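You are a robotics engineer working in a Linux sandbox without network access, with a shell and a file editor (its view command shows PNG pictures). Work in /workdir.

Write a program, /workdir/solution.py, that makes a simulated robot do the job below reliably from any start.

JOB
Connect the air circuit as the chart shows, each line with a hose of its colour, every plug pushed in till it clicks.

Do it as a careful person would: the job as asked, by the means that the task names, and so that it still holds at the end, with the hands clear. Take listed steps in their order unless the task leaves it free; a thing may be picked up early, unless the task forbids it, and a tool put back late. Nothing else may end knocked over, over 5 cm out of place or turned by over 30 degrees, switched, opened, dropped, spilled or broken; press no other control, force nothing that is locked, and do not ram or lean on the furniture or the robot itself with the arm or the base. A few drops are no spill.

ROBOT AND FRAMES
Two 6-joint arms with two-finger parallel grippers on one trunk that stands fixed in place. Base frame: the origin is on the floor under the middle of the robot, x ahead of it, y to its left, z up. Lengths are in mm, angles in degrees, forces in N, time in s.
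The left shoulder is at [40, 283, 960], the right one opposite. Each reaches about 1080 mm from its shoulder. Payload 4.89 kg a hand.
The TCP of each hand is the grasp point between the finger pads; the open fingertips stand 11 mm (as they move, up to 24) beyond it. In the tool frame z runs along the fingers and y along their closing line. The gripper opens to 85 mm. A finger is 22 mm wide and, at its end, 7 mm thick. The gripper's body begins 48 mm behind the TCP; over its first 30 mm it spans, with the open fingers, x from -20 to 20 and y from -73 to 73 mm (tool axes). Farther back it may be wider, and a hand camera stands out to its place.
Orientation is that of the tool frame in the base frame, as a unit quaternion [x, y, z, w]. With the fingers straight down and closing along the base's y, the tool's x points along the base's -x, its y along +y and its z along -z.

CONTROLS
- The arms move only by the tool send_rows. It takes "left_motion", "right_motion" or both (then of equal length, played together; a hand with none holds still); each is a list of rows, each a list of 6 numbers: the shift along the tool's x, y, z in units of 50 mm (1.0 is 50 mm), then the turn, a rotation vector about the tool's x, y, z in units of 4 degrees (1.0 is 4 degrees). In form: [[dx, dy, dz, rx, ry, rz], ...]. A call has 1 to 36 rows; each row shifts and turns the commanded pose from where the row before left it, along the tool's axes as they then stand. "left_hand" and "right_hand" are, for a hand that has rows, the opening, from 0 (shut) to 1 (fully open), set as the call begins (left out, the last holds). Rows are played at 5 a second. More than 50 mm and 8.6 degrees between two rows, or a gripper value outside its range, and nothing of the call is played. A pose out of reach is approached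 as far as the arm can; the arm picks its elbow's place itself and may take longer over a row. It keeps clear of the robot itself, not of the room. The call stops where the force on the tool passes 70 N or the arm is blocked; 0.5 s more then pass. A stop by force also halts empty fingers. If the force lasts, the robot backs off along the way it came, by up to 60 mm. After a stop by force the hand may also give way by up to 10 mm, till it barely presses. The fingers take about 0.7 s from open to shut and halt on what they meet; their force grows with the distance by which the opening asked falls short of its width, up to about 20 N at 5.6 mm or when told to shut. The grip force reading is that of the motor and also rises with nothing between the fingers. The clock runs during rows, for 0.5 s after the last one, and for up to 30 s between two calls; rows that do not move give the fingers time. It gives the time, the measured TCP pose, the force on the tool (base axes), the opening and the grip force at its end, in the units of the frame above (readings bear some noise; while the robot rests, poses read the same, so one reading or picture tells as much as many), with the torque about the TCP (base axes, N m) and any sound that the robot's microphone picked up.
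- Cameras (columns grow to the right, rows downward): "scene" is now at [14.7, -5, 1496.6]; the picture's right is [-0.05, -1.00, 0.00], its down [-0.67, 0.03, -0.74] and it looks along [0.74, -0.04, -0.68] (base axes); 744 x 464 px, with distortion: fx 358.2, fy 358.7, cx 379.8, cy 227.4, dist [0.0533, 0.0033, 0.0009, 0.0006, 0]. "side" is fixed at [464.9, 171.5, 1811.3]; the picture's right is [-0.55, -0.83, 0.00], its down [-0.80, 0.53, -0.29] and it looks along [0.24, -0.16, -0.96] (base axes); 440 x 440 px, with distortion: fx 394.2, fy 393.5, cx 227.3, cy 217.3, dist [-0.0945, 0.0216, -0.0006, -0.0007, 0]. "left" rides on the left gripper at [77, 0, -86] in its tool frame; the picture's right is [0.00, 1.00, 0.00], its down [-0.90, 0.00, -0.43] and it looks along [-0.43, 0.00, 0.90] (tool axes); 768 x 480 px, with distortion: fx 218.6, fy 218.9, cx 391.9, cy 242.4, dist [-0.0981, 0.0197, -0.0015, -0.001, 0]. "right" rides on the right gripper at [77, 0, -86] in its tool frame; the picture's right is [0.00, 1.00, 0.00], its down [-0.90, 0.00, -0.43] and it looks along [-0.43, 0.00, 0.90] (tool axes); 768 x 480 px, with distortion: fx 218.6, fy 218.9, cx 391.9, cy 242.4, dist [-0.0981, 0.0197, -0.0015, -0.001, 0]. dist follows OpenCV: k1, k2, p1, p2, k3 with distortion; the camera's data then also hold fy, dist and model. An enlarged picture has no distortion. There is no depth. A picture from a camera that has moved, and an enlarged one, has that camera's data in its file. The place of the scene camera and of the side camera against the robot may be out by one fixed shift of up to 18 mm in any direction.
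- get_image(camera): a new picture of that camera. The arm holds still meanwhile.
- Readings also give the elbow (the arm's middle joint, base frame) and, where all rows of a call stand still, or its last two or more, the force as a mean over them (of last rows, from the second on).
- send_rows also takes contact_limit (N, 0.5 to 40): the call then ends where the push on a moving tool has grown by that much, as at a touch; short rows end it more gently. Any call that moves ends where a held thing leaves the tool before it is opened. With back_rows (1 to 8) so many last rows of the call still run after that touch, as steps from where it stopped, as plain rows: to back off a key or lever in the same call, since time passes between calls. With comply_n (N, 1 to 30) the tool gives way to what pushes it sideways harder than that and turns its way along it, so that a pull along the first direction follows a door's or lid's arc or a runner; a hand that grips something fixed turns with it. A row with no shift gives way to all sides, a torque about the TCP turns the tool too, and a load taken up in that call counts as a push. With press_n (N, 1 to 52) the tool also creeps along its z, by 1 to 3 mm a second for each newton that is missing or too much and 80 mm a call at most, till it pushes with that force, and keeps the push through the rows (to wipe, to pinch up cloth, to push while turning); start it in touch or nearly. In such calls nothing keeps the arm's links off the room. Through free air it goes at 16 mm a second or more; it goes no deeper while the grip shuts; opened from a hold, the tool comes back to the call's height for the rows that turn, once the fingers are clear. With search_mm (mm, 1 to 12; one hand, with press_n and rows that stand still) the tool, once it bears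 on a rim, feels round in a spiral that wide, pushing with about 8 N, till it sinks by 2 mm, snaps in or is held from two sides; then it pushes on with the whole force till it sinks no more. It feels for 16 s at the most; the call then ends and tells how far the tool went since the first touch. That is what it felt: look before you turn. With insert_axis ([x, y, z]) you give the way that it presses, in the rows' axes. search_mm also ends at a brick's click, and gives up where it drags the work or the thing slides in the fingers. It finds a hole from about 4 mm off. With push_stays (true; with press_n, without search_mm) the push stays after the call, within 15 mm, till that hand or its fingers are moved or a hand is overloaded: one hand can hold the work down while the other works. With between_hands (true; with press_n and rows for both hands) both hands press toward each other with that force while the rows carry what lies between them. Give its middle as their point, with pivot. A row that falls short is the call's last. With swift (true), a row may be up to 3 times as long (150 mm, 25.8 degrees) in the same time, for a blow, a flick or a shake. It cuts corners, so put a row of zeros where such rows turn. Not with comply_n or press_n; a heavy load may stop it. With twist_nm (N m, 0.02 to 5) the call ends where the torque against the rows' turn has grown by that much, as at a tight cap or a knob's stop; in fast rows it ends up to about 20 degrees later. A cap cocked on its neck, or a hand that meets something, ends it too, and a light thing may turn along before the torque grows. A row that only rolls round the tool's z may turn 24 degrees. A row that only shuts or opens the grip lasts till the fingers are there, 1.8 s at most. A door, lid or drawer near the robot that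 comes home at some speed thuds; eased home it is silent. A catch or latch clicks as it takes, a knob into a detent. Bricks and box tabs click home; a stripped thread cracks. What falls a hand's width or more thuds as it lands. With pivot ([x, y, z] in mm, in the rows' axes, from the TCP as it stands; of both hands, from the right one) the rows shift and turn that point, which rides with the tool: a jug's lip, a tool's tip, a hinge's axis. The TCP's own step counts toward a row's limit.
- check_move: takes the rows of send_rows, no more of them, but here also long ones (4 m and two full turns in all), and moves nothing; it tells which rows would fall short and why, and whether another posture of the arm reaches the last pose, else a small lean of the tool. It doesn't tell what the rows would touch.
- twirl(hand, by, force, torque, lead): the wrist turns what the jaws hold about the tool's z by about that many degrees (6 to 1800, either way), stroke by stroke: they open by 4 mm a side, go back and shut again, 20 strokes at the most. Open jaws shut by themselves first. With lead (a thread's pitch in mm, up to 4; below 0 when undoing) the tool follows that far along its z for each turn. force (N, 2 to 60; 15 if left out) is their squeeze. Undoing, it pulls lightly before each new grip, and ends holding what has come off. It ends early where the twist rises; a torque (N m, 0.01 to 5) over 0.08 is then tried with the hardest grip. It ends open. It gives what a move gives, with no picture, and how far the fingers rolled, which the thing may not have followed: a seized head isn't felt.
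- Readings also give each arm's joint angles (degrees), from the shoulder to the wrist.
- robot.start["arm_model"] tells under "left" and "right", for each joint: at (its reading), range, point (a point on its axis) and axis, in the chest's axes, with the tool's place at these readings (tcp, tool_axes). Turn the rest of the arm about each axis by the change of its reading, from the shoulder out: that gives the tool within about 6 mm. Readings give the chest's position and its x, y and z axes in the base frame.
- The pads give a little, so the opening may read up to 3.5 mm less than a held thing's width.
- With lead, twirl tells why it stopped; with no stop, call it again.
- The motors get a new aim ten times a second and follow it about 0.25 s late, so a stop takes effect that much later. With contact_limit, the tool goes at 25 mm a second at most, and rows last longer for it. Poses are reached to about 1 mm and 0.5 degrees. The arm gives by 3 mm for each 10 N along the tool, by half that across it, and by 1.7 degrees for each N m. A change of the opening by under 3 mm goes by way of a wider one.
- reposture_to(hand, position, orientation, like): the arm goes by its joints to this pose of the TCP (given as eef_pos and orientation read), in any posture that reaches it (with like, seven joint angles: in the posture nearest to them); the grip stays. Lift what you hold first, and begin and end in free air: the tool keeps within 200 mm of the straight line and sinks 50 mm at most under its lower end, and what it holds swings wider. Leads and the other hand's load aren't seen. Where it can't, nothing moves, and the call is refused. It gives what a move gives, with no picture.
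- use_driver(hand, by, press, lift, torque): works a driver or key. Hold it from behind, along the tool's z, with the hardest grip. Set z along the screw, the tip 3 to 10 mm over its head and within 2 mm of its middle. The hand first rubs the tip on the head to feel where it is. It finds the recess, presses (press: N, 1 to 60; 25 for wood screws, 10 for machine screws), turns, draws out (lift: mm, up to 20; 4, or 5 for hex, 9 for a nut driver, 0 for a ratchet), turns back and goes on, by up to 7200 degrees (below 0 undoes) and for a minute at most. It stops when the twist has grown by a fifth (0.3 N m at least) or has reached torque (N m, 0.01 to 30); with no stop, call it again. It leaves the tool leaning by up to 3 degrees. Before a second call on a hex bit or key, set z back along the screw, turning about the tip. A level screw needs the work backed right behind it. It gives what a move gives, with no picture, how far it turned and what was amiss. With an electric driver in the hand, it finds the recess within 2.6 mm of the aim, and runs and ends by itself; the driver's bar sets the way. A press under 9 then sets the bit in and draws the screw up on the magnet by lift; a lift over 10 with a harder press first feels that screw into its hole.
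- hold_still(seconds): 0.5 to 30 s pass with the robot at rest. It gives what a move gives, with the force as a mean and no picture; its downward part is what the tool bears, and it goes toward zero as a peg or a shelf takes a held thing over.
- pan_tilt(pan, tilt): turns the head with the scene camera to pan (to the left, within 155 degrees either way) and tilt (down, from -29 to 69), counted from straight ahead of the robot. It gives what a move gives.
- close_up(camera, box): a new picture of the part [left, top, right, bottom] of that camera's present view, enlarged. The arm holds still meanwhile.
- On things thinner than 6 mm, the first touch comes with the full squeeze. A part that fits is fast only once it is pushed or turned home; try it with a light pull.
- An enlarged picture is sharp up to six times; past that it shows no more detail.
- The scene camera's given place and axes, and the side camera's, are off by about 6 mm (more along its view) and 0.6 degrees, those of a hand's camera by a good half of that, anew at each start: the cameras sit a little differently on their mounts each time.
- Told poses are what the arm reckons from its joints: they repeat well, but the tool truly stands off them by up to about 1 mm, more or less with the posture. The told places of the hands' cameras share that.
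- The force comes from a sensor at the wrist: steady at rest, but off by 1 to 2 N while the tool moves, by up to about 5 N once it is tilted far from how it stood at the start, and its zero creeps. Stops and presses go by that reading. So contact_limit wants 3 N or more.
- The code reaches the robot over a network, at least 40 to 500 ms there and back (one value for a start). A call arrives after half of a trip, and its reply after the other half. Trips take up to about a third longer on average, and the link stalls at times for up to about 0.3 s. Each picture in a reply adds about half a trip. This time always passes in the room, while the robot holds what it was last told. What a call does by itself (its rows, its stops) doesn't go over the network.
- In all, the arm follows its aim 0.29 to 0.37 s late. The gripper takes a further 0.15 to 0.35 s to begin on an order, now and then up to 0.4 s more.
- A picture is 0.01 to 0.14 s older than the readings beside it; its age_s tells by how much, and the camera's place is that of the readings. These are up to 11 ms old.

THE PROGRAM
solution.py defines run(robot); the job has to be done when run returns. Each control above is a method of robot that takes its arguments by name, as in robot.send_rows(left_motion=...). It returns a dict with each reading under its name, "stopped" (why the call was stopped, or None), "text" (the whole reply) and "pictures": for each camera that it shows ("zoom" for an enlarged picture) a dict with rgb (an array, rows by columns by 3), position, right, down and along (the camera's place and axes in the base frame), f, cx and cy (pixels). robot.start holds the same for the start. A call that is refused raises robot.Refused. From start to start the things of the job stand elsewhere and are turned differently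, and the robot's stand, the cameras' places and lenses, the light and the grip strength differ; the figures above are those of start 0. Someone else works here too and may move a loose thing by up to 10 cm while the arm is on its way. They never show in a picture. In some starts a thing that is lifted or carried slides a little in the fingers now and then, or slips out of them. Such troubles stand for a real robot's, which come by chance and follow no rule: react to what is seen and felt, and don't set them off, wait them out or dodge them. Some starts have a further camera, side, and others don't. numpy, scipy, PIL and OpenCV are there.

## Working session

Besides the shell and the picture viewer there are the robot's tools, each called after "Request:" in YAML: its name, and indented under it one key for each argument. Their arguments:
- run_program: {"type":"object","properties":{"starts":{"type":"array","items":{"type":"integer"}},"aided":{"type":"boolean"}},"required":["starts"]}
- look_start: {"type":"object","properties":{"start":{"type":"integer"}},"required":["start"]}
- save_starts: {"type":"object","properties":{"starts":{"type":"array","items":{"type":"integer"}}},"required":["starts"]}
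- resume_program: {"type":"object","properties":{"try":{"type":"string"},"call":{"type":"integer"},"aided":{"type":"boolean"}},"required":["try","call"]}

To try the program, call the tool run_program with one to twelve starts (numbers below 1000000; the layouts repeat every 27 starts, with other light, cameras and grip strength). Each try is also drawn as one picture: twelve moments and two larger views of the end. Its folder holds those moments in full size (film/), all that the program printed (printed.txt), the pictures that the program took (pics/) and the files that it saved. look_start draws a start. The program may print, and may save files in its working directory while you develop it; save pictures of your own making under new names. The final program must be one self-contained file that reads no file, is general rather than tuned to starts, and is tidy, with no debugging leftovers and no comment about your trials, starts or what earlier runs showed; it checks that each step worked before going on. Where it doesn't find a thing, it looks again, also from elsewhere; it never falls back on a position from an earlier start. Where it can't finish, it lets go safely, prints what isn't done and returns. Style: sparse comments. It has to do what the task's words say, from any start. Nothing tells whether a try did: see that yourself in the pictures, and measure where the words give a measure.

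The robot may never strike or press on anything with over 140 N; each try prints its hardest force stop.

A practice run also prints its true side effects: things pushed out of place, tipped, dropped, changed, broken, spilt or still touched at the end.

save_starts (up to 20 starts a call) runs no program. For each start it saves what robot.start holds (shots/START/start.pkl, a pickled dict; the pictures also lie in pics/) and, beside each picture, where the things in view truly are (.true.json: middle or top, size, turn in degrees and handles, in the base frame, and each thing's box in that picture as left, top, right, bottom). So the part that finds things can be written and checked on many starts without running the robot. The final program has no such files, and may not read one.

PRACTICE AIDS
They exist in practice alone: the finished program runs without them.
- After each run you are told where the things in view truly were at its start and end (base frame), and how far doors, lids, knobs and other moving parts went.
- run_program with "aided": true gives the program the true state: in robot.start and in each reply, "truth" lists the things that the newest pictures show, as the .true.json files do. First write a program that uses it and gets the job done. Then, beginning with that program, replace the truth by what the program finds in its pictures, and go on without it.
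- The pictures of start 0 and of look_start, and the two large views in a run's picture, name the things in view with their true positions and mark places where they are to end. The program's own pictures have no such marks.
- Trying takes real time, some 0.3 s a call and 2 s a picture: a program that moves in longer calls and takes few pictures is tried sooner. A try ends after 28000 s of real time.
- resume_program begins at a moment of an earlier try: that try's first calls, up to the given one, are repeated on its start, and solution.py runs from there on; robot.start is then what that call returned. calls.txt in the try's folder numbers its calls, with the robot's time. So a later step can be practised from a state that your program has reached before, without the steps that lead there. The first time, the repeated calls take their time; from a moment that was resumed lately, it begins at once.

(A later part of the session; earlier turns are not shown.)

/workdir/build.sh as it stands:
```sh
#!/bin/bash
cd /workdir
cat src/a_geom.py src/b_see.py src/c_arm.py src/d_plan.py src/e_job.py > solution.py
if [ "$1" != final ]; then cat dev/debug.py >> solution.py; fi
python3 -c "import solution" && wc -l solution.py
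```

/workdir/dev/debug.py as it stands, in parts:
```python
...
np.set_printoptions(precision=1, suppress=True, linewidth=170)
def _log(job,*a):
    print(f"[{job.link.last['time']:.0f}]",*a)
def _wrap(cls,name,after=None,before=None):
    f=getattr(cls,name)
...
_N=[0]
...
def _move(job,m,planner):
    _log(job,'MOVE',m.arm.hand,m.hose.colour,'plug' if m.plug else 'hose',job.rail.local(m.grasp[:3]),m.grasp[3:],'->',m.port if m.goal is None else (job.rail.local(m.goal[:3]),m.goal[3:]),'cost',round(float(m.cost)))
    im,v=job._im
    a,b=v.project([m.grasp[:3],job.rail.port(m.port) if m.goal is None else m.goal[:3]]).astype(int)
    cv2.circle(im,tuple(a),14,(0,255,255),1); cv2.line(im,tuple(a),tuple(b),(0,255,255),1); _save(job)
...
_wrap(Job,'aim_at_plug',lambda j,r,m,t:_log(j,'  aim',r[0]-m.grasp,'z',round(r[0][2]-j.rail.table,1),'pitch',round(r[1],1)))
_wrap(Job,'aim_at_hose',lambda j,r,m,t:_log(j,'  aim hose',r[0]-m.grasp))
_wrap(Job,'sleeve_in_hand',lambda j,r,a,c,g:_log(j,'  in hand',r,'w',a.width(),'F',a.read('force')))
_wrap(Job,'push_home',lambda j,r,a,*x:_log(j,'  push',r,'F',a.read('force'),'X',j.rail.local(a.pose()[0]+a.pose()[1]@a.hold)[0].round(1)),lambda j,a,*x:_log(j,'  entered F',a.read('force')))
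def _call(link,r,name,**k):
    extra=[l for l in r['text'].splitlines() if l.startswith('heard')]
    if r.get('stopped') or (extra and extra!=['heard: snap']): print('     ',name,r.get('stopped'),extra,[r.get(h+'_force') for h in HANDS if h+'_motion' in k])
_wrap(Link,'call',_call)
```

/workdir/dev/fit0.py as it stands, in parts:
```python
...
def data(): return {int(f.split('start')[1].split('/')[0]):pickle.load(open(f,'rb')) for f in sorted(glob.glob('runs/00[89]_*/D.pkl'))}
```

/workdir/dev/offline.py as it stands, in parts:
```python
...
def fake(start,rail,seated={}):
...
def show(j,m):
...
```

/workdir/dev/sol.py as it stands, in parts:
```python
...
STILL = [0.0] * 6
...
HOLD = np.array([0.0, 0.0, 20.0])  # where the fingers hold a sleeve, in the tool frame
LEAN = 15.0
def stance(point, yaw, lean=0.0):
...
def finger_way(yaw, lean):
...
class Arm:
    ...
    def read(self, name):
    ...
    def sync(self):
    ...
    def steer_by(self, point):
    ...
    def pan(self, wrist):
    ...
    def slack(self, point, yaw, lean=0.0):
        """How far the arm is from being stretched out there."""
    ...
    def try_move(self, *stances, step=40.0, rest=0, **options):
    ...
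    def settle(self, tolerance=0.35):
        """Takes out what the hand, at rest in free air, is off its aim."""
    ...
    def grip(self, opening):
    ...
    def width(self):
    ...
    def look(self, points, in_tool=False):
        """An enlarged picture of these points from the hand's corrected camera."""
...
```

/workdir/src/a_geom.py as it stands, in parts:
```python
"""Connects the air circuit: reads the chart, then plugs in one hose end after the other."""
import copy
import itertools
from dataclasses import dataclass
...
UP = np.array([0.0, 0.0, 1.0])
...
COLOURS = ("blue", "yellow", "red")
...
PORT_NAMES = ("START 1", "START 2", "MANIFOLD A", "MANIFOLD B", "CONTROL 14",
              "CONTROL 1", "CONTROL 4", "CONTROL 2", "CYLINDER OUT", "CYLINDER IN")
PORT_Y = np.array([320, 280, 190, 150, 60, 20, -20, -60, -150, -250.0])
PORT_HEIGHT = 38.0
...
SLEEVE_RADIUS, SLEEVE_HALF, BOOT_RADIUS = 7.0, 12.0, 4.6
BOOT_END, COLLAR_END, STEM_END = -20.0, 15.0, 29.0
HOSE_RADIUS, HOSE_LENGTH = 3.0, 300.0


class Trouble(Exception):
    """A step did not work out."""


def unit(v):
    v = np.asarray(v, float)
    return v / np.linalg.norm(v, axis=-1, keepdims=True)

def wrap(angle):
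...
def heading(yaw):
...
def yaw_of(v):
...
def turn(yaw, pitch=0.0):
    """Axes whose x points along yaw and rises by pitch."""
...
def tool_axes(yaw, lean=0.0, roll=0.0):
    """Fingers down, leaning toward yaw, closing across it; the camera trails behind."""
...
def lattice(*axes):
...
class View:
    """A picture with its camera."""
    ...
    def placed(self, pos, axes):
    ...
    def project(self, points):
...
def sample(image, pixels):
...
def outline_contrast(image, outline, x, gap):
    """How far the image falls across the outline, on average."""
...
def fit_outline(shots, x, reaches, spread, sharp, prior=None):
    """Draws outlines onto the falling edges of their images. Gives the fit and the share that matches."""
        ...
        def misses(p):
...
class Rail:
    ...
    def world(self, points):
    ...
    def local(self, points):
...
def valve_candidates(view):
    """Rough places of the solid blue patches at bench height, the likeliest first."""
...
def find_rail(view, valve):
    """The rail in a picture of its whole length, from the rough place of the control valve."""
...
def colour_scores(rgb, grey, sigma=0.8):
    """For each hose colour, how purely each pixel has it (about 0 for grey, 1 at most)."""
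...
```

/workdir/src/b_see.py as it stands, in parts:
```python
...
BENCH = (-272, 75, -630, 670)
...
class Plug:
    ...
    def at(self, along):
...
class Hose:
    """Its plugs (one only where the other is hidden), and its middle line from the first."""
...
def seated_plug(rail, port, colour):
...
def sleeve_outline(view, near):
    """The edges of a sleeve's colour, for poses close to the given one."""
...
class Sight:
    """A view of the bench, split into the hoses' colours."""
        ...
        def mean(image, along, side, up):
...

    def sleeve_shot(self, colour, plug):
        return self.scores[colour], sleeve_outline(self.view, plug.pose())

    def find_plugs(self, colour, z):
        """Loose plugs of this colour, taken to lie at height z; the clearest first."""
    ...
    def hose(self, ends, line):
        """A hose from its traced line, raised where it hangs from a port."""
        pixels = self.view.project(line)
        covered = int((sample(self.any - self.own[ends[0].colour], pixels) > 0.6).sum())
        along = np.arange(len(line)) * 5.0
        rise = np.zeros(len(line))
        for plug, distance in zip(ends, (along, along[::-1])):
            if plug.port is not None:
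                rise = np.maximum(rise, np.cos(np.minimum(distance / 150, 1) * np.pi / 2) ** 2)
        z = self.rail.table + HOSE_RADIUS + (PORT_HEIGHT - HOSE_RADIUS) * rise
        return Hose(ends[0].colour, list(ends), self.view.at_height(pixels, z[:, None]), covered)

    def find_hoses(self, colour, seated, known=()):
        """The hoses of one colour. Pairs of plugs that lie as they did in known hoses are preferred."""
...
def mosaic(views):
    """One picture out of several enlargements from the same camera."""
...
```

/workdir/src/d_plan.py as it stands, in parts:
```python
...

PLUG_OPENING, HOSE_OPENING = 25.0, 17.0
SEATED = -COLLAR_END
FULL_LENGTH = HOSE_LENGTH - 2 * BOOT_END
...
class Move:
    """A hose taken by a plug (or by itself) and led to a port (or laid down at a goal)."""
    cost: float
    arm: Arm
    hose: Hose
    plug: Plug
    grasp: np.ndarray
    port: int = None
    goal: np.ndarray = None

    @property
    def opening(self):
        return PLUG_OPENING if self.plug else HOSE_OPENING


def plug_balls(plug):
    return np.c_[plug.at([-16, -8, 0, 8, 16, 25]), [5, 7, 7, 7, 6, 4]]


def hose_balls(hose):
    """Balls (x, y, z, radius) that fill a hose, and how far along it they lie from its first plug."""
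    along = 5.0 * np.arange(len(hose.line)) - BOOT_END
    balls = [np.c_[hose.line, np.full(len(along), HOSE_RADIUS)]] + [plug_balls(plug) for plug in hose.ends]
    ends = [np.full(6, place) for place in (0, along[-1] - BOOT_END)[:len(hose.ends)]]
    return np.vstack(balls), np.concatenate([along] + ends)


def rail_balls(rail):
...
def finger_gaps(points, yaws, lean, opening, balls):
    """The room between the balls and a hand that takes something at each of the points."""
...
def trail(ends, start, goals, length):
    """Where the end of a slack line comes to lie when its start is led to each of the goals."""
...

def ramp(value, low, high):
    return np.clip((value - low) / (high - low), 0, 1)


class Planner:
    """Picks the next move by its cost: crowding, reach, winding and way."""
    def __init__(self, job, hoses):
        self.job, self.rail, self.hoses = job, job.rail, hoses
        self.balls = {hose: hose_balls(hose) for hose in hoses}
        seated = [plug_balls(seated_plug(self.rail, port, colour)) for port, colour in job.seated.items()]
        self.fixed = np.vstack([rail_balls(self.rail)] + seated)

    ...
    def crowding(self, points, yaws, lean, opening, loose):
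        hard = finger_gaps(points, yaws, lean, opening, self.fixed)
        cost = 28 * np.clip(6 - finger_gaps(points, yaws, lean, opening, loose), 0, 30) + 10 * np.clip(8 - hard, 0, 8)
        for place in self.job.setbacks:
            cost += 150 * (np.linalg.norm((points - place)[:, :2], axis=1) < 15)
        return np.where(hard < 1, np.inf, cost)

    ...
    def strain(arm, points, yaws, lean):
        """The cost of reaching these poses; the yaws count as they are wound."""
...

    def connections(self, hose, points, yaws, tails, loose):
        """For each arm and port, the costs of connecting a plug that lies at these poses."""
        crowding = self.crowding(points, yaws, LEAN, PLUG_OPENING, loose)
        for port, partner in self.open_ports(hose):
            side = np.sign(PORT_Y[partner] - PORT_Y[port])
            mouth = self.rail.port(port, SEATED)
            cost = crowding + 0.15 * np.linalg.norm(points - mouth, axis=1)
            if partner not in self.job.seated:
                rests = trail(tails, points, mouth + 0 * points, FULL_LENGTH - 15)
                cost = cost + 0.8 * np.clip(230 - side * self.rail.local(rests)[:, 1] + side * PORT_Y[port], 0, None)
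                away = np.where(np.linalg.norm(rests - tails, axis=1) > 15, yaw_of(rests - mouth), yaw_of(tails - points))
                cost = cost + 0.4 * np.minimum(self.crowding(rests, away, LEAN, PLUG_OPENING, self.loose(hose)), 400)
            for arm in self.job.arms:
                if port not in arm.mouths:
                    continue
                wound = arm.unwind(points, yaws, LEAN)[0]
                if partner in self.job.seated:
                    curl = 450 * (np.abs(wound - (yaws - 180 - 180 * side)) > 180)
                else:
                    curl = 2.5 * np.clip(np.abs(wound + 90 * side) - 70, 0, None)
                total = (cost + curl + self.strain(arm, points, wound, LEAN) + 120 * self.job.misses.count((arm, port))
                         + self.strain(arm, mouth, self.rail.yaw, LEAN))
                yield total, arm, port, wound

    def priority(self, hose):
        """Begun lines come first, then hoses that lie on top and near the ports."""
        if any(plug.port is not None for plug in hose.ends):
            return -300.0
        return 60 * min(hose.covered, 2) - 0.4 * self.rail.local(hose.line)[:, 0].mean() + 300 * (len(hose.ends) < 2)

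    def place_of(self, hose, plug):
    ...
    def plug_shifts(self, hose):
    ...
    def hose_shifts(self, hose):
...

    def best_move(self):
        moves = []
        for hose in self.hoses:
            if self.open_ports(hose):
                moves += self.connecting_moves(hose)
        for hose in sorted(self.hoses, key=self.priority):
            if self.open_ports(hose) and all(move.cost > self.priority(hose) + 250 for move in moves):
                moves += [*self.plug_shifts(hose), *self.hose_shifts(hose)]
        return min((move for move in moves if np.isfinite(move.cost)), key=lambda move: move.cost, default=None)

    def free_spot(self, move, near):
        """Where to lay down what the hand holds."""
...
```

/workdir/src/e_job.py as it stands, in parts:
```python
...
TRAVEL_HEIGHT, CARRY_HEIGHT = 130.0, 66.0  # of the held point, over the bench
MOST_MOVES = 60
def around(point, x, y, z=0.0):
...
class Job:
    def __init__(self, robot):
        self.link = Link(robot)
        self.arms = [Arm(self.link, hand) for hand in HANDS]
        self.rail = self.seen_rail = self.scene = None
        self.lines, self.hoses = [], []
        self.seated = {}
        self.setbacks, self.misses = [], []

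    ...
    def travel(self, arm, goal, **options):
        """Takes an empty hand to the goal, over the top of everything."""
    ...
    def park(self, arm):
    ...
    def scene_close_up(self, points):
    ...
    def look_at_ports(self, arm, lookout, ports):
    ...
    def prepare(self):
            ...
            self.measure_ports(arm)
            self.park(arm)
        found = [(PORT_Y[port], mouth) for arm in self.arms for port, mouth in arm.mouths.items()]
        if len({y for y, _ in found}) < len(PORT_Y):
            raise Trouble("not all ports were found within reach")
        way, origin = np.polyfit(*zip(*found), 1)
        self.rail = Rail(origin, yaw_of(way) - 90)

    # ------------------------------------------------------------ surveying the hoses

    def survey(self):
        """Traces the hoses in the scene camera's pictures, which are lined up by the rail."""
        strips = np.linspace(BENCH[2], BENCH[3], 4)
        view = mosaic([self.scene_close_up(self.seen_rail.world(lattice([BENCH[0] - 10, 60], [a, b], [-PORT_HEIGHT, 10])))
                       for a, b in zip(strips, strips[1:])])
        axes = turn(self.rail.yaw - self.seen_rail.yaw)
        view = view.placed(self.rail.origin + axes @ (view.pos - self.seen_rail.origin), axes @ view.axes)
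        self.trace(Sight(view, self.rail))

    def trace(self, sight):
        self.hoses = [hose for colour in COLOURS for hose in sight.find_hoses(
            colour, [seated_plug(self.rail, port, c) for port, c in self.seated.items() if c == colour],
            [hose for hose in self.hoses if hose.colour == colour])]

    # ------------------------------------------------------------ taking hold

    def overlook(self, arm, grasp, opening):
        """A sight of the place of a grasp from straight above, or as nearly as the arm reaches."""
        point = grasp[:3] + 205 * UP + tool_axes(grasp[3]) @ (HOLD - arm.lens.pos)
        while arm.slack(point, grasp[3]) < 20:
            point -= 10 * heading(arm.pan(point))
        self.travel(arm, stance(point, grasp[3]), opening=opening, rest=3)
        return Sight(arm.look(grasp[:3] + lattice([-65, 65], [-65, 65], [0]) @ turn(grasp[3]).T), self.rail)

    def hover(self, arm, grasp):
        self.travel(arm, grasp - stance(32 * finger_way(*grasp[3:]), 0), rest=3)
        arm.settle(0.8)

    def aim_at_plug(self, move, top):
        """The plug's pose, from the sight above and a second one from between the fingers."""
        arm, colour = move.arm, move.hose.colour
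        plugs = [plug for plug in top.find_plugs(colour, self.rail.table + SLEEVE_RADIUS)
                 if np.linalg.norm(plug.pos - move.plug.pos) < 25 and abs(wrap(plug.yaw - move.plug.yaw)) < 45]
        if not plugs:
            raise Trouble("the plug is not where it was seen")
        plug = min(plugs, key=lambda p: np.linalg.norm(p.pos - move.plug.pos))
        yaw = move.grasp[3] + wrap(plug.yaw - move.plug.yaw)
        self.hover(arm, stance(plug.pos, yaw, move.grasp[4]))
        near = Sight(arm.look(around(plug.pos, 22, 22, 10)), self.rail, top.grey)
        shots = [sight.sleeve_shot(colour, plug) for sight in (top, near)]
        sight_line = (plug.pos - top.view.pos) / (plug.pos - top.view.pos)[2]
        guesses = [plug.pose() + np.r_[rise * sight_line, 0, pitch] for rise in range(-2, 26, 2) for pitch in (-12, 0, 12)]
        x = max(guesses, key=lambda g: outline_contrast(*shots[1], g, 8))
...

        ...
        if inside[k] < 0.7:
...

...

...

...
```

```bash
cd /workdir; python3 - <<'E'
p='src/b_see.py'; s=open(p).read()
a=s.index("        along = np.arange(len(line)) * 5.0\n"); b=s.index("        return Hose(ends[0].colour")
s=s[:a]+'''        share = np.linspace(0, 1, len(line))
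        held = [away for plug, away in zip(ends, (share, 1 - share)) if plug.port is not None]
        z = np.full(len(line), self.rail.table + HOSE_RADIUS)
        if len(held) == 2:
            z = self.rail.origin[2] - LOOP_SAG * np.sin(np.pi * share) ** 2
        elif held:
            z += (PORT_HEIGHT - HOSE_RADIUS) * np.cos(np.minimum(held[0] * len(line) / 46, 1) * np.pi / 2) ** 2
'''+s[b:]
s=s.replace('''    def sleeve_shot(self''','''    def shows_seated(self, plug):
        return sample(self.own[plug.colour], self.view.project(plug.at([-9, -6, -3]) + 4 * UP)).mean() > 0.5

    def sleeve_shot(self''')
open(p,'w').write(s)
p='src/a_geom.py'; s=open(p).read()
s=s.replace("HOSE_RADIUS, HOSE_LENGTH = 3.0, 300.0","HOSE_RADIUS, HOSE_LENGTH, LOOP_SAG = 3.0, 300.0, 16.0")
s=s.replace('''class Trouble(Exception):
    """A step did not work out."""
''','''class Trouble(Exception):
    """A step did not work out."""


class Snag(Trouble):
    """What the hand carries is held back."""
''')
open(p,'w').write(s)

p='src/d_plan.py'; s=open(p).read()
s=s.replace('''PLUG_OPENING, HOSE_OPENING = 25.0, 17.0
''','''PLUG_OPENING, HOSE_OPENING = 24.0, 16.0
RAKE_LEAN, RAKE_STROKE = 25.0, 65.0
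''')
s=s.replace('''    """A hose taken by a plug (or by itself) and led to a port (or laid down at a goal)."""''',
'''    """A hose taken by a plug or by itself and led to a port or a goal, or else raked off the rail."""''')
s=s.replace('''    goal: np.ndarray = None

    @property
    def opening(self):
        return PLUG_OPENING if self.plug else HOSE_OPENING
''','''    goal: np.ndarray = None

    @property
    def rakes(self):
        return self.port is None and self.goal is None

    @property
    def opening(self):
        return PLUG_OPENING if self.plug else 0.0 if self.rakes else HOSE_OPENING
''')
s=s.replace('''    balls = [np.c_[hose.line, np.full(len(along), HOSE_RADIUS)]] + [plug_balls(plug) for plug in hose.ends]
''','''    radii = HOSE_RADIUS + 4 * ramp(hose.line[:, 2] - table, 5, 15)
    balls = [np.c_[hose.line, radii]] + [plug_balls(plug) for plug in hose.ends]
''').replace("def hose_balls(hose):","def hose_balls(hose, table):").replace("hose_balls(hose) for","hose_balls(hose, self.rail.table) for")
s=s.replace('''def ramp(value, low, high):
    return np.clip((value - low) / (high - low), 0, 1)


''','''def rake_stance(rail, point):
    """Shut fingers that lean toward the rail, with their lower edge just behind this point of a hose."""
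    x, y, _ = rail.local(point)
    return stance(rail.world([min(x + 13.5, -5), y, 9.5 - PORT_HEIGHT]), rail.yaw, RAKE_LEAN)


''')
s=s.replace('''def plug_balls(plug):''','''def ramp(value, low, high):
    return np.clip((value - low) / (high - low), 0, 1)


def plug_balls(plug):''')
s=s.replace('''        cost = 28 * np.clip(6 - finger_gaps(points, yaws, lean, opening, loose), 0, 30) + 10 * np.clip(8 - hard, 0, 8)
''','''        soft = finger_gaps(points, yaws, lean, opening, loose)
        cost = np.interp(soft, (-20, -5, 0, 8), (1200, 600, 160, 0)) + 10 * np.clip(8 - hard, 0, 8)
''')
s=s.replace("return np.where(hard < 1, np.inf, cost)","return np.where(hard < 1.5, np.inf, cost)")
s=s.replace('''    def connections(self''','''    def burial(self, hose, port, partner):
        """The cost of laying the loop between these ports over other loose hoses."""
        middle, half = (PORT_Y[port] + PORT_Y[partner]) / 2, abs(PORT_Y[port] - PORT_Y[partner]) / 2
        depth = 35 + 0.87 * np.sqrt(max(HOSE_LENGTH ** 2 / 4 - half ** 2, 0))

        def under(points):
            x, y, _ = self.rail.local(points).T
            return np.abs(x / (depth + 25)) ** 3 + np.abs((y - middle) / (half + 30)) ** 3 < 1

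        return sum(40 * under(other.line).any() + 70 * under([end.pos for end in other.ends]).sum()
                   for other in self.hoses if other is not hose and all(end.port is None for end in other.ends))

    def connections(self''')
s=s.replace('''                rests = trail(tails, points, mouth + 0 * points, FULL_LENGTH - 15)
''','''                rests = trail(tails, points, mouth + 0 * points, FULL_LENGTH - 15)
                cost = cost + self.burial(hose, port, partner)
''')
s=s.replace('''            return -300.0
        return 60 * min(hose.covered, 2) - 0.4 * self.rail.local(hose.line)[:, 0].mean() + 300 * (len(hose.ends) < 2)
''','''            return -500.0
        x, y, _ = self.rail.local(hose.line).T
        depth = np.minimum(np.hypot(np.minimum(x, 0), np.maximum(np.abs(y - 35) - 330, 0)), 180).mean()
        return 60 * min(hose.covered, 2) + 2 * depth + 300 * (len(hose.ends) < 2)
''')
s=s.replace('''    def best_move(self):''','''    def rakings(self, hose):
        for i in range(3, len(hose.line) - 3, 2):
            x, y, z = self.rail.local(hose.line[i])
            yaw = yaw_of(hose.line[i + 3] - hose.line[i - 3])
            if not (-48 < x < 10 and abs(y) < 380 and z < 12 - PORT_HEIGHT and abs(np.sin(np.radians(yaw))) > 0.7):
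                continue
            start = rake_stance(self.rail, hose.line[i])
            way = start[:3] - np.outer(np.linspace(0, RAKE_STROKE, 8), heading(self.rail.yaw))
            loose = self.loose(hose)
            raised = loose[loose[:, 2] > self.rail.table + 14]
            cost = (300 + self.crowding(way, np.full(8, start[3]), RAKE_LEAN, 0, raised).max() + 8 * max(x + 24, 0)
                    + 60 * ramp(finger_gaps(way, np.full(8, start[3]), RAKE_LEAN, 0, loose).min(), 5, -5)
                    + 0.4 * abs(min(i, len(hose.line) - i) * 5 - 40) + self.priority(hose))
            for arm in self.job.arms:
                yield Move(cost + self.strain(arm, start[:3], start[3], RAKE_LEAN), arm, hose, None, stance(hose.line[i], yaw))

    def best_move(self):''')
s=s.replace("moves += [*self.plug_shifts(hose), *self.hose_shifts(hose)]","moves += [*self.plug_shifts(hose), *self.hose_shifts(hose), *self.rakings(hose)]")
s=s.replace("cost += 150 * (np.linalg.norm((points - place)[:, :2], axis=1) < 15)","cost += 150 * (np.linalg.norm((points - place)[:, :2], axis=1) < 20)")
open(p,'w').write(s)

p='src/e_job.py'; s=open(p).read()
a=s.index("    # ------------------------------------------------------------ surveying the hoses")
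s=s[:a]+'''    # ------------------------------------------------------------ surveying the hoses

    def scene_sight(self):
        """The bench in the scene camera's pictures, which are lined up by the rail."""
        strips = np.linspace(BENCH[2], BENCH[3], 4)
        view = mosaic([self.scene_close_up(self.seen_rail.world(lattice([BENCH[0] - 10, 60], [a, b], [-PORT_HEIGHT, 10])))
                       for a, b in zip(strips, strips[1:])])
        axes = turn(self.rail.yaw - self.seen_rail.yaw)
        return Sight(view.placed(self.rail.origin + axes @ (view.pos - self.seen_rail.origin), axes @ view.axes), self.rail)

    def seated_plugs(self):
        return [seated_plug(self.rail, port, colour) for port, colour in self.seated.items()]

    def trace(self, sight):
        self.hoses = [hose for colour in COLOURS for hose in sight.find_hoses(
            colour, [plug for plug in self.seated_plugs() if plug.colour == colour],
            [hose for hose in self.hoses if hose.colour == colour])]

    def survey(self):
        sight = self.scene_sight()
        doubts = {plug.port for plug in self.seated_plugs() if "pop" in self.link.heard or not sight.shows_seated(plug)}
        self.link.heard = ""
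        if doubts:
            self.inspect(doubts)
            sight = self.scene_sight()
        self.trace(sight)

    # ------------------------------------------------------------ taking hold

    def overlook(self, arm, grasp, opening):
        """A sight of the place of a grasp from straight above, or as nearly as the arm reaches."""
        point = grasp[:3] + 205 * UP + tool_axes(grasp[3]) @ (HOLD - arm.lens.pos)
        while arm.slack(point, grasp[3]) < 20:
            point -= 10 * heading(arm.pan(point))
        self.travel(arm, stance(point, grasp[3]), opening=opening, rest=3)
        sight = Sight(arm.look(grasp[:3] + lattice([-65, 65], [-65, 65], [0]) @ turn(grasp[3]).T), self.rail)
        self.grey = sight.grey
        return sight

    @staticmethod
    def check_room(top, point, yaw, along, own, reach):
        """No other hose may lie between or under the fingers."""
        across = np.r_[np.arange(own, reach), -np.arange(own, reach)]
        spots = point + lattice(np.arange(*along), across, [0]) @ turn(yaw).T
        if sample(top.any, top.view.project(spots)).sum() > 20:
            raise Trouble("another hose is in the fingers' way")

    def hover(self, arm, grasp):
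        self.travel(arm, grasp - stance(55 * finger_way(*grasp[3:]), 0), rest=3)
        arm.settle(0.8)

    def aim_at_plug(self, move, top):
        """The plug's pose, from the sight above and a second one from between the fingers."""
        arm, colour = move.arm, move.hose.colour
        plugs = [plug for plug in top.find_plugs(colour, self.rail.table + SLEEVE_RADIUS)
                 if np.linalg.norm(plug.pos - move.plug.pos) < 30 and abs(wrap(plug.yaw - move.plug.yaw)) < 45]
        if not plugs:
            raise Trouble("the plug is not where it was seen")
        plug = min(plugs, key=lambda p: np.linalg.norm(p.pos - move.plug.pos))
        self.check_room(top, plug.pos, plug.yaw, (-18, 14), 9.5, 21)
        yaw = move.grasp[3] + wrap(plug.yaw - move.plug.yaw)
        self.hover(arm, stance(plug.pos, yaw, move.grasp[4]))
        near = Sight(arm.look(around(plug.pos, 22, 22, 10)), self.rail, top.grey)
        shots = [sight.sleeve_shot(colour, plug) for sight in (top, near)]
        sight_line = (plug.pos - top.view.pos) / (plug.pos - top.view.pos)[2]
        guesses = [plug.pose() + np.r_[rise * sight_line, 0, pitch] for rise in range(-2, 36, 2) for pitch in (-14, 0, 14)]
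        x = max(guesses, key=lambda g: outline_contrast(*shots[1], g, 7))
        x, _ = fit_outline(shots, x, (10, 6, 4, 3), (5, 5, 3, 10, 4), 0.025)
        if outline_contrast(*shots[1], x, 4) < 0.1:
            raise Trouble("the plug was not made out from near")
        x[2] = max(x[2], self.rail.table + SLEEVE_RADIUS)
        return stance(x[:3], yaw + wrap(x[3] - plug.yaw), move.grasp[4]), x[4]

    def aim_at_hose(self, move, top):
        point, yaw = np.r_[move.grasp[:2], self.rail.table + HOSE_RADIUS], move.grasp[3]
        trials = lattice(np.arange(-14, 14.1, 0.5), np.arange(-30, 31, 3))
        centres = point + trials[:, :1] * heading(yaw + 90)
        axes = np.stack([heading(yaw + trials[:, 1]), heading(yaw + trials[:, 1] + 90)], 1)
        inside, beside = (sample(top.own[move.hose.colour], top.view.project(
            centres[:, None] + lattice(np.arange(-12, 13, 3), across) @ axes)).mean(1) for across in ([-2, 0, 2], [-4.5, 4.5]))
        k = (inside - 0.6 * beside - 0.01 * np.abs(trials[:, 0])).argmax()
        if inside[k] < 0.7:
            raise Trouble("the hose is not where it was seen")
        return stance(centres[k] + 2 * UP, yaw + trials[k, 1])

    def descend(self, arm, grasp, short=2.0):
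        if not arm.try_move(grasp, step=5, rest=2, contact_limit=8) and arm.stance[2] > grasp[2] + short:
            raise Trouble("the fingers came down on something")

    def take(self, move, planner):
        """Closes the fingers on the plug or hose. Gives the angle by which it points up."""
        arm, pitch = move.arm, 0.0
        top = self.overlook(arm, move.grasp, move.opening)
        if move.plug:
            grasp, pitch = self.aim_at_plug(move, top)
        else:
            grasp = self.aim_at_hose(move, top)
            self.check_room(top, grasp[:3], grasp[3], (-13, 14), 5.5, 17)
            self.hover(arm, grasp)
        if finger_gaps(grasp[None, :3], grasp[None, 3], grasp[4], move.opening, planner.fixed)[0] < -1:
            raise Trouble("the rail is in the fingers' way")
        self.descend(arm, grasp)
        low, high = (12.5, 17) if move.plug else (2, 9)
        if not low < arm.grip(0) < high:
            raise Trouble(f"the fingers closed on {arm.width():.1f} mm")
        move.grasp = grasp
        return pitch

    def rake(self, move):
        """Draws a hose away from the rail with the shut fingers."""
        arm = move.arm
        top = self.overlook(arm, stance(move.grasp[:3] - 20 * heading(self.rail.yaw), self.rail.yaw), 0.0)
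        start = rake_stance(self.rail, self.aim_at_hose(move, top)[:3])
        self.hover(arm, start)
        self.descend(arm, start, 7.0)
        arm.try_move(arm.stance - stance(RAKE_STROKE * heading(self.rail.yaw), 0), step=10, contact_limit=8)

    def sleeve_in_hand(self, arm, colour, guess):
        """The pose of the held sleeve, in a frame in which it lies level at the origin if held as meant."""
        axes = tool_axes(0, LEAN)
        view = arm.look(around(HOLD, 20, 25, 12), in_tool=True)
        view = view.placed(axes @ (view.pos - HOLD), axes @ view.axes)
        shot = colour_scores(view.rgb, self.grey, 1.2)[colour], sleeve_outline(view, guess)
        trials = guess + lattice(np.arange(-14, 14.1, 1), [0], [0], [0], [-16, -8, 0, 8, 16])
        x = max(trials, key=lambda g: outline_contrast(*shot, g, 6) - 0.002 * np.abs(g - guess).sum())
        x, _ = fit_outline([shot], x, (9, 5, 4, 3), (8, 2, 0.05, 2, 2), 0.02, guess)
        if outline_contrast(*shot, x, 4) < 0.1:
            raise Trouble("the plug is not seen in the fingers")
        return x

    # ------------------------------------------------------------ carrying

    @staticmethod
    def holds(move):
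        return move.arm.width() > (10 if move.plug else 1.5)

    def carry(self, move, *stances):
        arrived = move.arm.try_move(*stances, step=15, rest=2, contact_limit=7)
        if not self.holds(move):
            raise Trouble("it slipped out of the fingers")
        if not arrived:
            raise Snag("the hose is held back")

    def lifted(self, arm, goal):
        """The first stance of a carry: up, and a little toward the goal, so that the hose stays slack."""
        way = (goal - arm.stance)[:3] * (1, 1, 0)
        way *= min(1, 15 / (np.linalg.norm(way) + 1))
        if self.rail.local(arm.stance[:3])[0] > -80:
            way = -5 * heading(self.rail.yaw)
        return stance(np.r_[(arm.stance[:3] + way)[:2], self.rail.table + CARRY_HEIGHT], *arm.stance[3:])

    def lay_down(self, move, goal):
        over = goal + stance(UP * (self.rail.table + CARRY_HEIGHT - goal[2]), 0)
        self.carry(move, self.lifted(move.arm, goal), over)
        move.arm.try_move(goal + stance(UP, 0), step=5, contact_limit=6)

    def put_back(self, move, goals):
        for goal in goals:
            with contextlib.suppress(Trouble):
                if self.holds(move):
                    self.lay_down(move, goal)
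                return

    def let_go(self, arm, opening):
        arm.steer_by(HOLD)
        for wider in (0, 15, 0):
            arm.grip(opening + wider)
            depth = max(self.rail.table + CARRY_HEIGHT - arm.stance[2], 15)
            if arm.try_move(arm.stance - stance(depth * finger_way(*arm.stance[3:]), 0), step=10, contact_limit=9):
                return

    # ------------------------------------------------------------ plugging in

    def facing(self, arm, port, x, lean=LEAN, z=0.0):
        return stance(arm.mouths[port] + x * heading(self.rail.yaw) + z * UP, self.rail.yaw, lean)

    def clicks(self, action, *stances, **options):
        before = self.link.heard.count("snap")
        action(*stances, **options)
        return self.link.heard.count("snap") > before

    def push_home(self, arm, port, lean):
        """Pushes a plug whose stem is in the port until it clicks."""
        for beyond in (2.5, 4.0, 5.5, 7.0):
            if self.clicks(arm.move, self.facing(arm, port, SEATED + beyond, lean), step=1.5, rest=2):
                return True
            if np.linalg.norm(arm.read("force")) > 16:
                break
        return False

    def feel_home(self, arm):
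        """Lets a plug that bears on the port's rim feel for the hole."""
        axis = (heading(self.rail.yaw) @ arm.aim_axes).tolist()
        clicked = self.clicks(arm.play, [STILL] * 5, press_n=12, search_mm=4, insert_axis=axis)
        arm.sync()
        return clicked

    def connect(self, move, pitch):
        arm, port, colour = move.arm, move.port, move.hose.colour
        taken = self.sleeve_in_hand(arm, colour, np.array([0, 0, 0, 0, pitch]))
        lean = LEAN - pitch
        gate = self.facing(arm, port, -90, lean, CARRY_HEIGHT - PORT_HEIGHT)
        self.carry(move, self.lifted(arm, gate), gate, self.facing(arm, port, -52, lean, 20), self.facing(arm, port, -44, lean))
        for _ in range(3):
            held = self.sleeve_in_hand(arm, colour, taken)
            tilt = held[4] - taken[4]
            lean = LEAN - pitch - (tilt if abs(tilt) > 3 else 0)
            if not -7 < held[0] < 4 or abs(lean - LEAN) > 14:
                raise Trouble("the plug sits badly in the fingers")
            arm.steer_by(HOLD + tool_axes(0, LEAN).T @ [held[0], held[1] / 2, 0])
            arm.move(self.facing(arm, port, -33.5, lean), step=6, rest=3)
            arm.settle()
            entered = arm.try_move(self.facing(arm, port, -23, lean), step=1.5, rest=1, contact_limit=7)
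            if self.holds(move) and (self.push_home(arm, port, lean) if entered else self.feel_home(arm)):
                self.seated[port] = colour
                return
            arm.move(arm.stance - stance((self.rail.local(arm.stance[:3])[0] + 44) * heading(self.rail.yaw), 0), step=4, rest=2)
            if not self.holds(move):
                raise Trouble("it slipped out of the fingers")
        self.misses.append((arm, port))
        raise Trouble(f"the plug does not go into {PORT_NAMES[port]}")

    def make(self, move, planner):
        arm, holding = move.arm, False
        try:
            if move.rakes:
                self.setbacks.append(rake_stance(self.rail, move.grasp[:3])[:3])
                self.rake(move)
            else:
                pitch = self.take(move, planner)
                holding = True
                if move.port is None:
                    self.lay_down(move, move.goal)
                else:
                    self.connect(move, pitch)
        except Trouble as trouble:
            print(f"Trying anew, since {trouble}.")
            snagged = isinstance(trouble, Snag)
            if snagged or not holding:
                self.setbacks.append(move.grasp[:3])
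            if holding:
                self.put_back(move, [move.grasp] * 2 if snagged else [planner.free_spot(move, arm.stance), move.grasp])
        if arm.stance[2] < self.rail.table + 100:
            self.let_go(arm, move.opening)
        self.park(arm)

    # ------------------------------------------------------------ checking

    def seat_depth(self, view, rail, port):
        """Where along the port's axis the sleeve of its plug stands, or None without one."""
        pose = np.r_[rail.port(port, SEATED), rail.yaw, 0]
        shot = Sight(view, self.rail).sleeve_shot(self.seated[port], seated_plug(rail, port, None))
        xs = np.arange(-16, 3, 0.25)
        contrasts = [outline_contrast(*shot, pose + np.r_[x * heading(rail.yaw), 0, 0], 2) for x in xs]
        return SEATED + xs[np.argmax(contrasts)] if max(contrasts) > 0.12 else None

    def reseat(self, arm, port, x):
        grasp = self.facing(arm, port, x - 1)
        self.travel(arm, grasp + stance(50 * UP, 0), opening=PLUG_OPENING, rest=3)
        arm.settle()
        try:
            self.descend(arm, grasp)
            if 12.5 < arm.grip(0) < 17:
                arm.move(self.facing(arm, port, SEATED + 2), step=1.5, rest=2)
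        except Trouble as trouble:
            print(f"Trying anew, since {trouble}.")
        self.let_go(arm, PLUG_OPENING)

    def inspect(self, ports):
        """Looks at these plugs from near and pushes in those that stand out. Gives those not seen to be home."""
        ports = set(ports)
        for arm in self.arms:
            for lookout, group, rail in arm.lookouts:
                for attempt in range(4):
                    due = [port for port in group if port in ports and port in arm.mouths]
                    if not due:
                        break
                    view = self.look_at_ports(arm, lookout, group)
                    for port in due:
                        x = self.seat_depth(view, rail, port)
                        if x is None:
                            del self.seated[port]
                        if x is None or x > SEATED - 1.5:
                            ports.remove(port)
                        elif attempt < 3:
                            self.reseat(arm, port, x)
            self.park(arm)
        return ports

    # ------------------------------------------------------------ the whole

    def missing(self):
        return [f"{colour} from {PORT_NAMES[a]} to {PORT_NAMES[b]}" for colour, a, b in self.lines
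                if a not in self.seated or b not in self.seated]

    def work(self):
        self.prepare()
        for _ in range(MOST_MOVES):
            if not self.missing():
                for port in self.inspect(self.seated):
                    print(f"Not done: the plug in {PORT_NAMES[port]} stands out.")
                if not self.missing():
                    return
            self.survey()
            planner = Planner(self, self.hoses)
            move = planner.best_move()
            if move is None:
                raise Trouble("no hose can be taken")
            self.make(move, planner)


def run(robot):
    job = Job(robot)
    try:
        job.work()
    except Trouble as trouble:
        print(f"Stopped, since {trouble}.")
    for line in job.missing():
        print(f"Not done: {line}.")
'''
s=s.replace("self.rail = self.seen_rail = self.scene = None","self.rail = self.seen_rail = self.scene = self.grey = None")
open(p,'w').write(s)
p='src/a_geom.py'; s=open(p).read()
s=s.replace("import copy\n","import contextlib\nimport copy\n")
open(p,'w').write(s)
p='src/d_plan.py'; s=open(p).read()
s=s.replace('''        seated = [plug_balls(seated_plug(self.rail, port, colour)) for port, colour in job.seated.items()]
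        self.fixed = np.vstack([rail_balls(self.rail)] + seated)''','''        self.fixed = np.vstack([rail_balls(self.rail)] + [plug_balls(plug) for plug in job.seated_plugs()])''')
open(p,'w').write(s)

p='dev/debug.py'; s=open(p).read()
s=s.replace('''def _log(job,*a):
    print(f"[{job.link.last['time']:.0f}]",*a)
''','''import builtins
def _out(*a):
    with open('log.txt','a') as f: builtins.print(*a,file=f)
def print(*a):
    _out('!!',*a); builtins.print(*a)
def _log(job,*a):
    _out(f"[{job.link.last['time']:.0f}]",*a)
''')
s=s.replace("print('     ',name","_out('     ',name")
s=s.replace("r.get('stopped'),extra","(r.get('stopped') or '')[:90],extra")
s=s.replace("'plug' if m.plug else 'hose'","'plug' if m.plug else 'rake' if m.rakes else 'hose'")
s=s.replace("job.rail.port(m.port) if m.goal is None else m.goal[:3]]","m.grasp[:3]-[65,0,0] if m.rakes else job.rail.port(m.port) if m.goal is None else m.goal[:3]]")
s=s.replace("r[0]-m.grasp))\n_wrap(Job,'sleeve","r-m.grasp))\n_wrap(Job,'sleeve")
s+='''_wrap(Job,'seat_depth',lambda j,r,v,rail,p:_log(j,'  seat',p,r))
_wrap(Job,'feel_home',lambda j,r,a:_log(j,'  FEEL',r,a.read('force'),j.link.last['text'][-300:]))
_wrap(Link,'close_up',lambda l,r,c,*a:c!='scene' and cv2.imwrite(f'h{_N[0]:02d}_{l.last["time"]:04.0f}.jpg',r.rgb[:,:,::-1]))
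'''
open(p,'w').write(s)
E
./build.sh; cat > t2.py <<'E'
from dev.offline import *
from dev.fit0 import data
for s,D in data().items():
    v=View(D['scene']); rail,m=find_rail(View(D['rail']),valve_candidates(v)[0])
    y0=min((-120,-70,-20,30,80),key=lambda y:abs(y-rail.origin[1])); true=Rail(np.array([853.5,y0,778]),0.)
    w=mosaic([View(D['hl']),View(D['hr'])]); Rm=turn(true.yaw-rail.yaw)
    w=w.placed(true.origin+Rm@(w.pos-rail.origin),Rm@w.axes)
    j=fake(s,true); j.trace(Sight(w,true))
    P=Planner(j,j.hoses); t=time.time(); m=P.best_move(); print(s,show(j,m),round(time.time()-t,1))
E
python3 t2.py
```

```text
1562 solution.py
0 ('left', 'yellow', 'hose', array([-27.6, 298.5, -35. ]), array([-116.2,    0. ]), None, 477.0) 1.1
1 ('left', 'yellow', 'plug', array([-50.1,  66.5, -31. ]), array([-102.2,   15. ]), 4, 240.0) 0.0
2 ('left', 'yellow', 'plug', array([-39.8, 124.2, -31. ]), array([-101.,    0.]), (array([-152. ,  -35.8,  -31. ]), array([-101.,    0.])), 312.0) 0.2
11 ('left', 'red', 'hose', array([-34.6, -56.8, -35. ]), array([-106.1,    0. ]), None, 407.0) 1.5
14 ('left', 'yellow', 'plug', array([-50.2, 291.6, -31. ]), array([94.2, 15. ]), 1, 282.0) 0.0
21 ('right', 'red', 'plug', array([-138.9, -284.4,  -31. ]), array([-121.5,   15. ]), 9, 366.0) 0.1
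23 ('right', 'red', 'plug', array([ -45.6, -115.6,  -31. ]), array([82., 15.]), 7, 153.0) 0.0
26 ('left', 'yellow', 'plug', array([-66.8,  92.8, -31. ]), array([-97.7,  15. ]), 4, 293.0) 0.0
3 ('left', 'yellow', 'plug', array([ 45. , 503.1, -31. ]), array([88.5, 15. ]), 1, 406.0) 0.3
5 ('right', 'yellow', 'plug', array([-43.5,  26. , -31. ]), array([-92.7,  15. ]), 4, 267.0) 0.0
9 ('left', 'yellow', 'plug', array([-107. ,  126.1,  -31. ]), array([-92.6,  15. ]), 4, 263.0) 0.0
```

```bash
cd /workdir; python3 - <<'E'
p='src/d_plan.py'; s=open(p).read()
s=s.replace('''        return sum(40 * under(other.line).any() + 70 * under([end.pos for end in other.ends]).sum()
''','''        return sum(40 * under(other.line).any() + 70 * under([end.pos for end in other.ends]).sum()
                   + 200 * (under(other.line) & (self.rail.local(other.line)[:, 0] > -40)).any()
''')
open(p,'w').write(s)
E
./build.sh
```

```text
1563 solution.py
```

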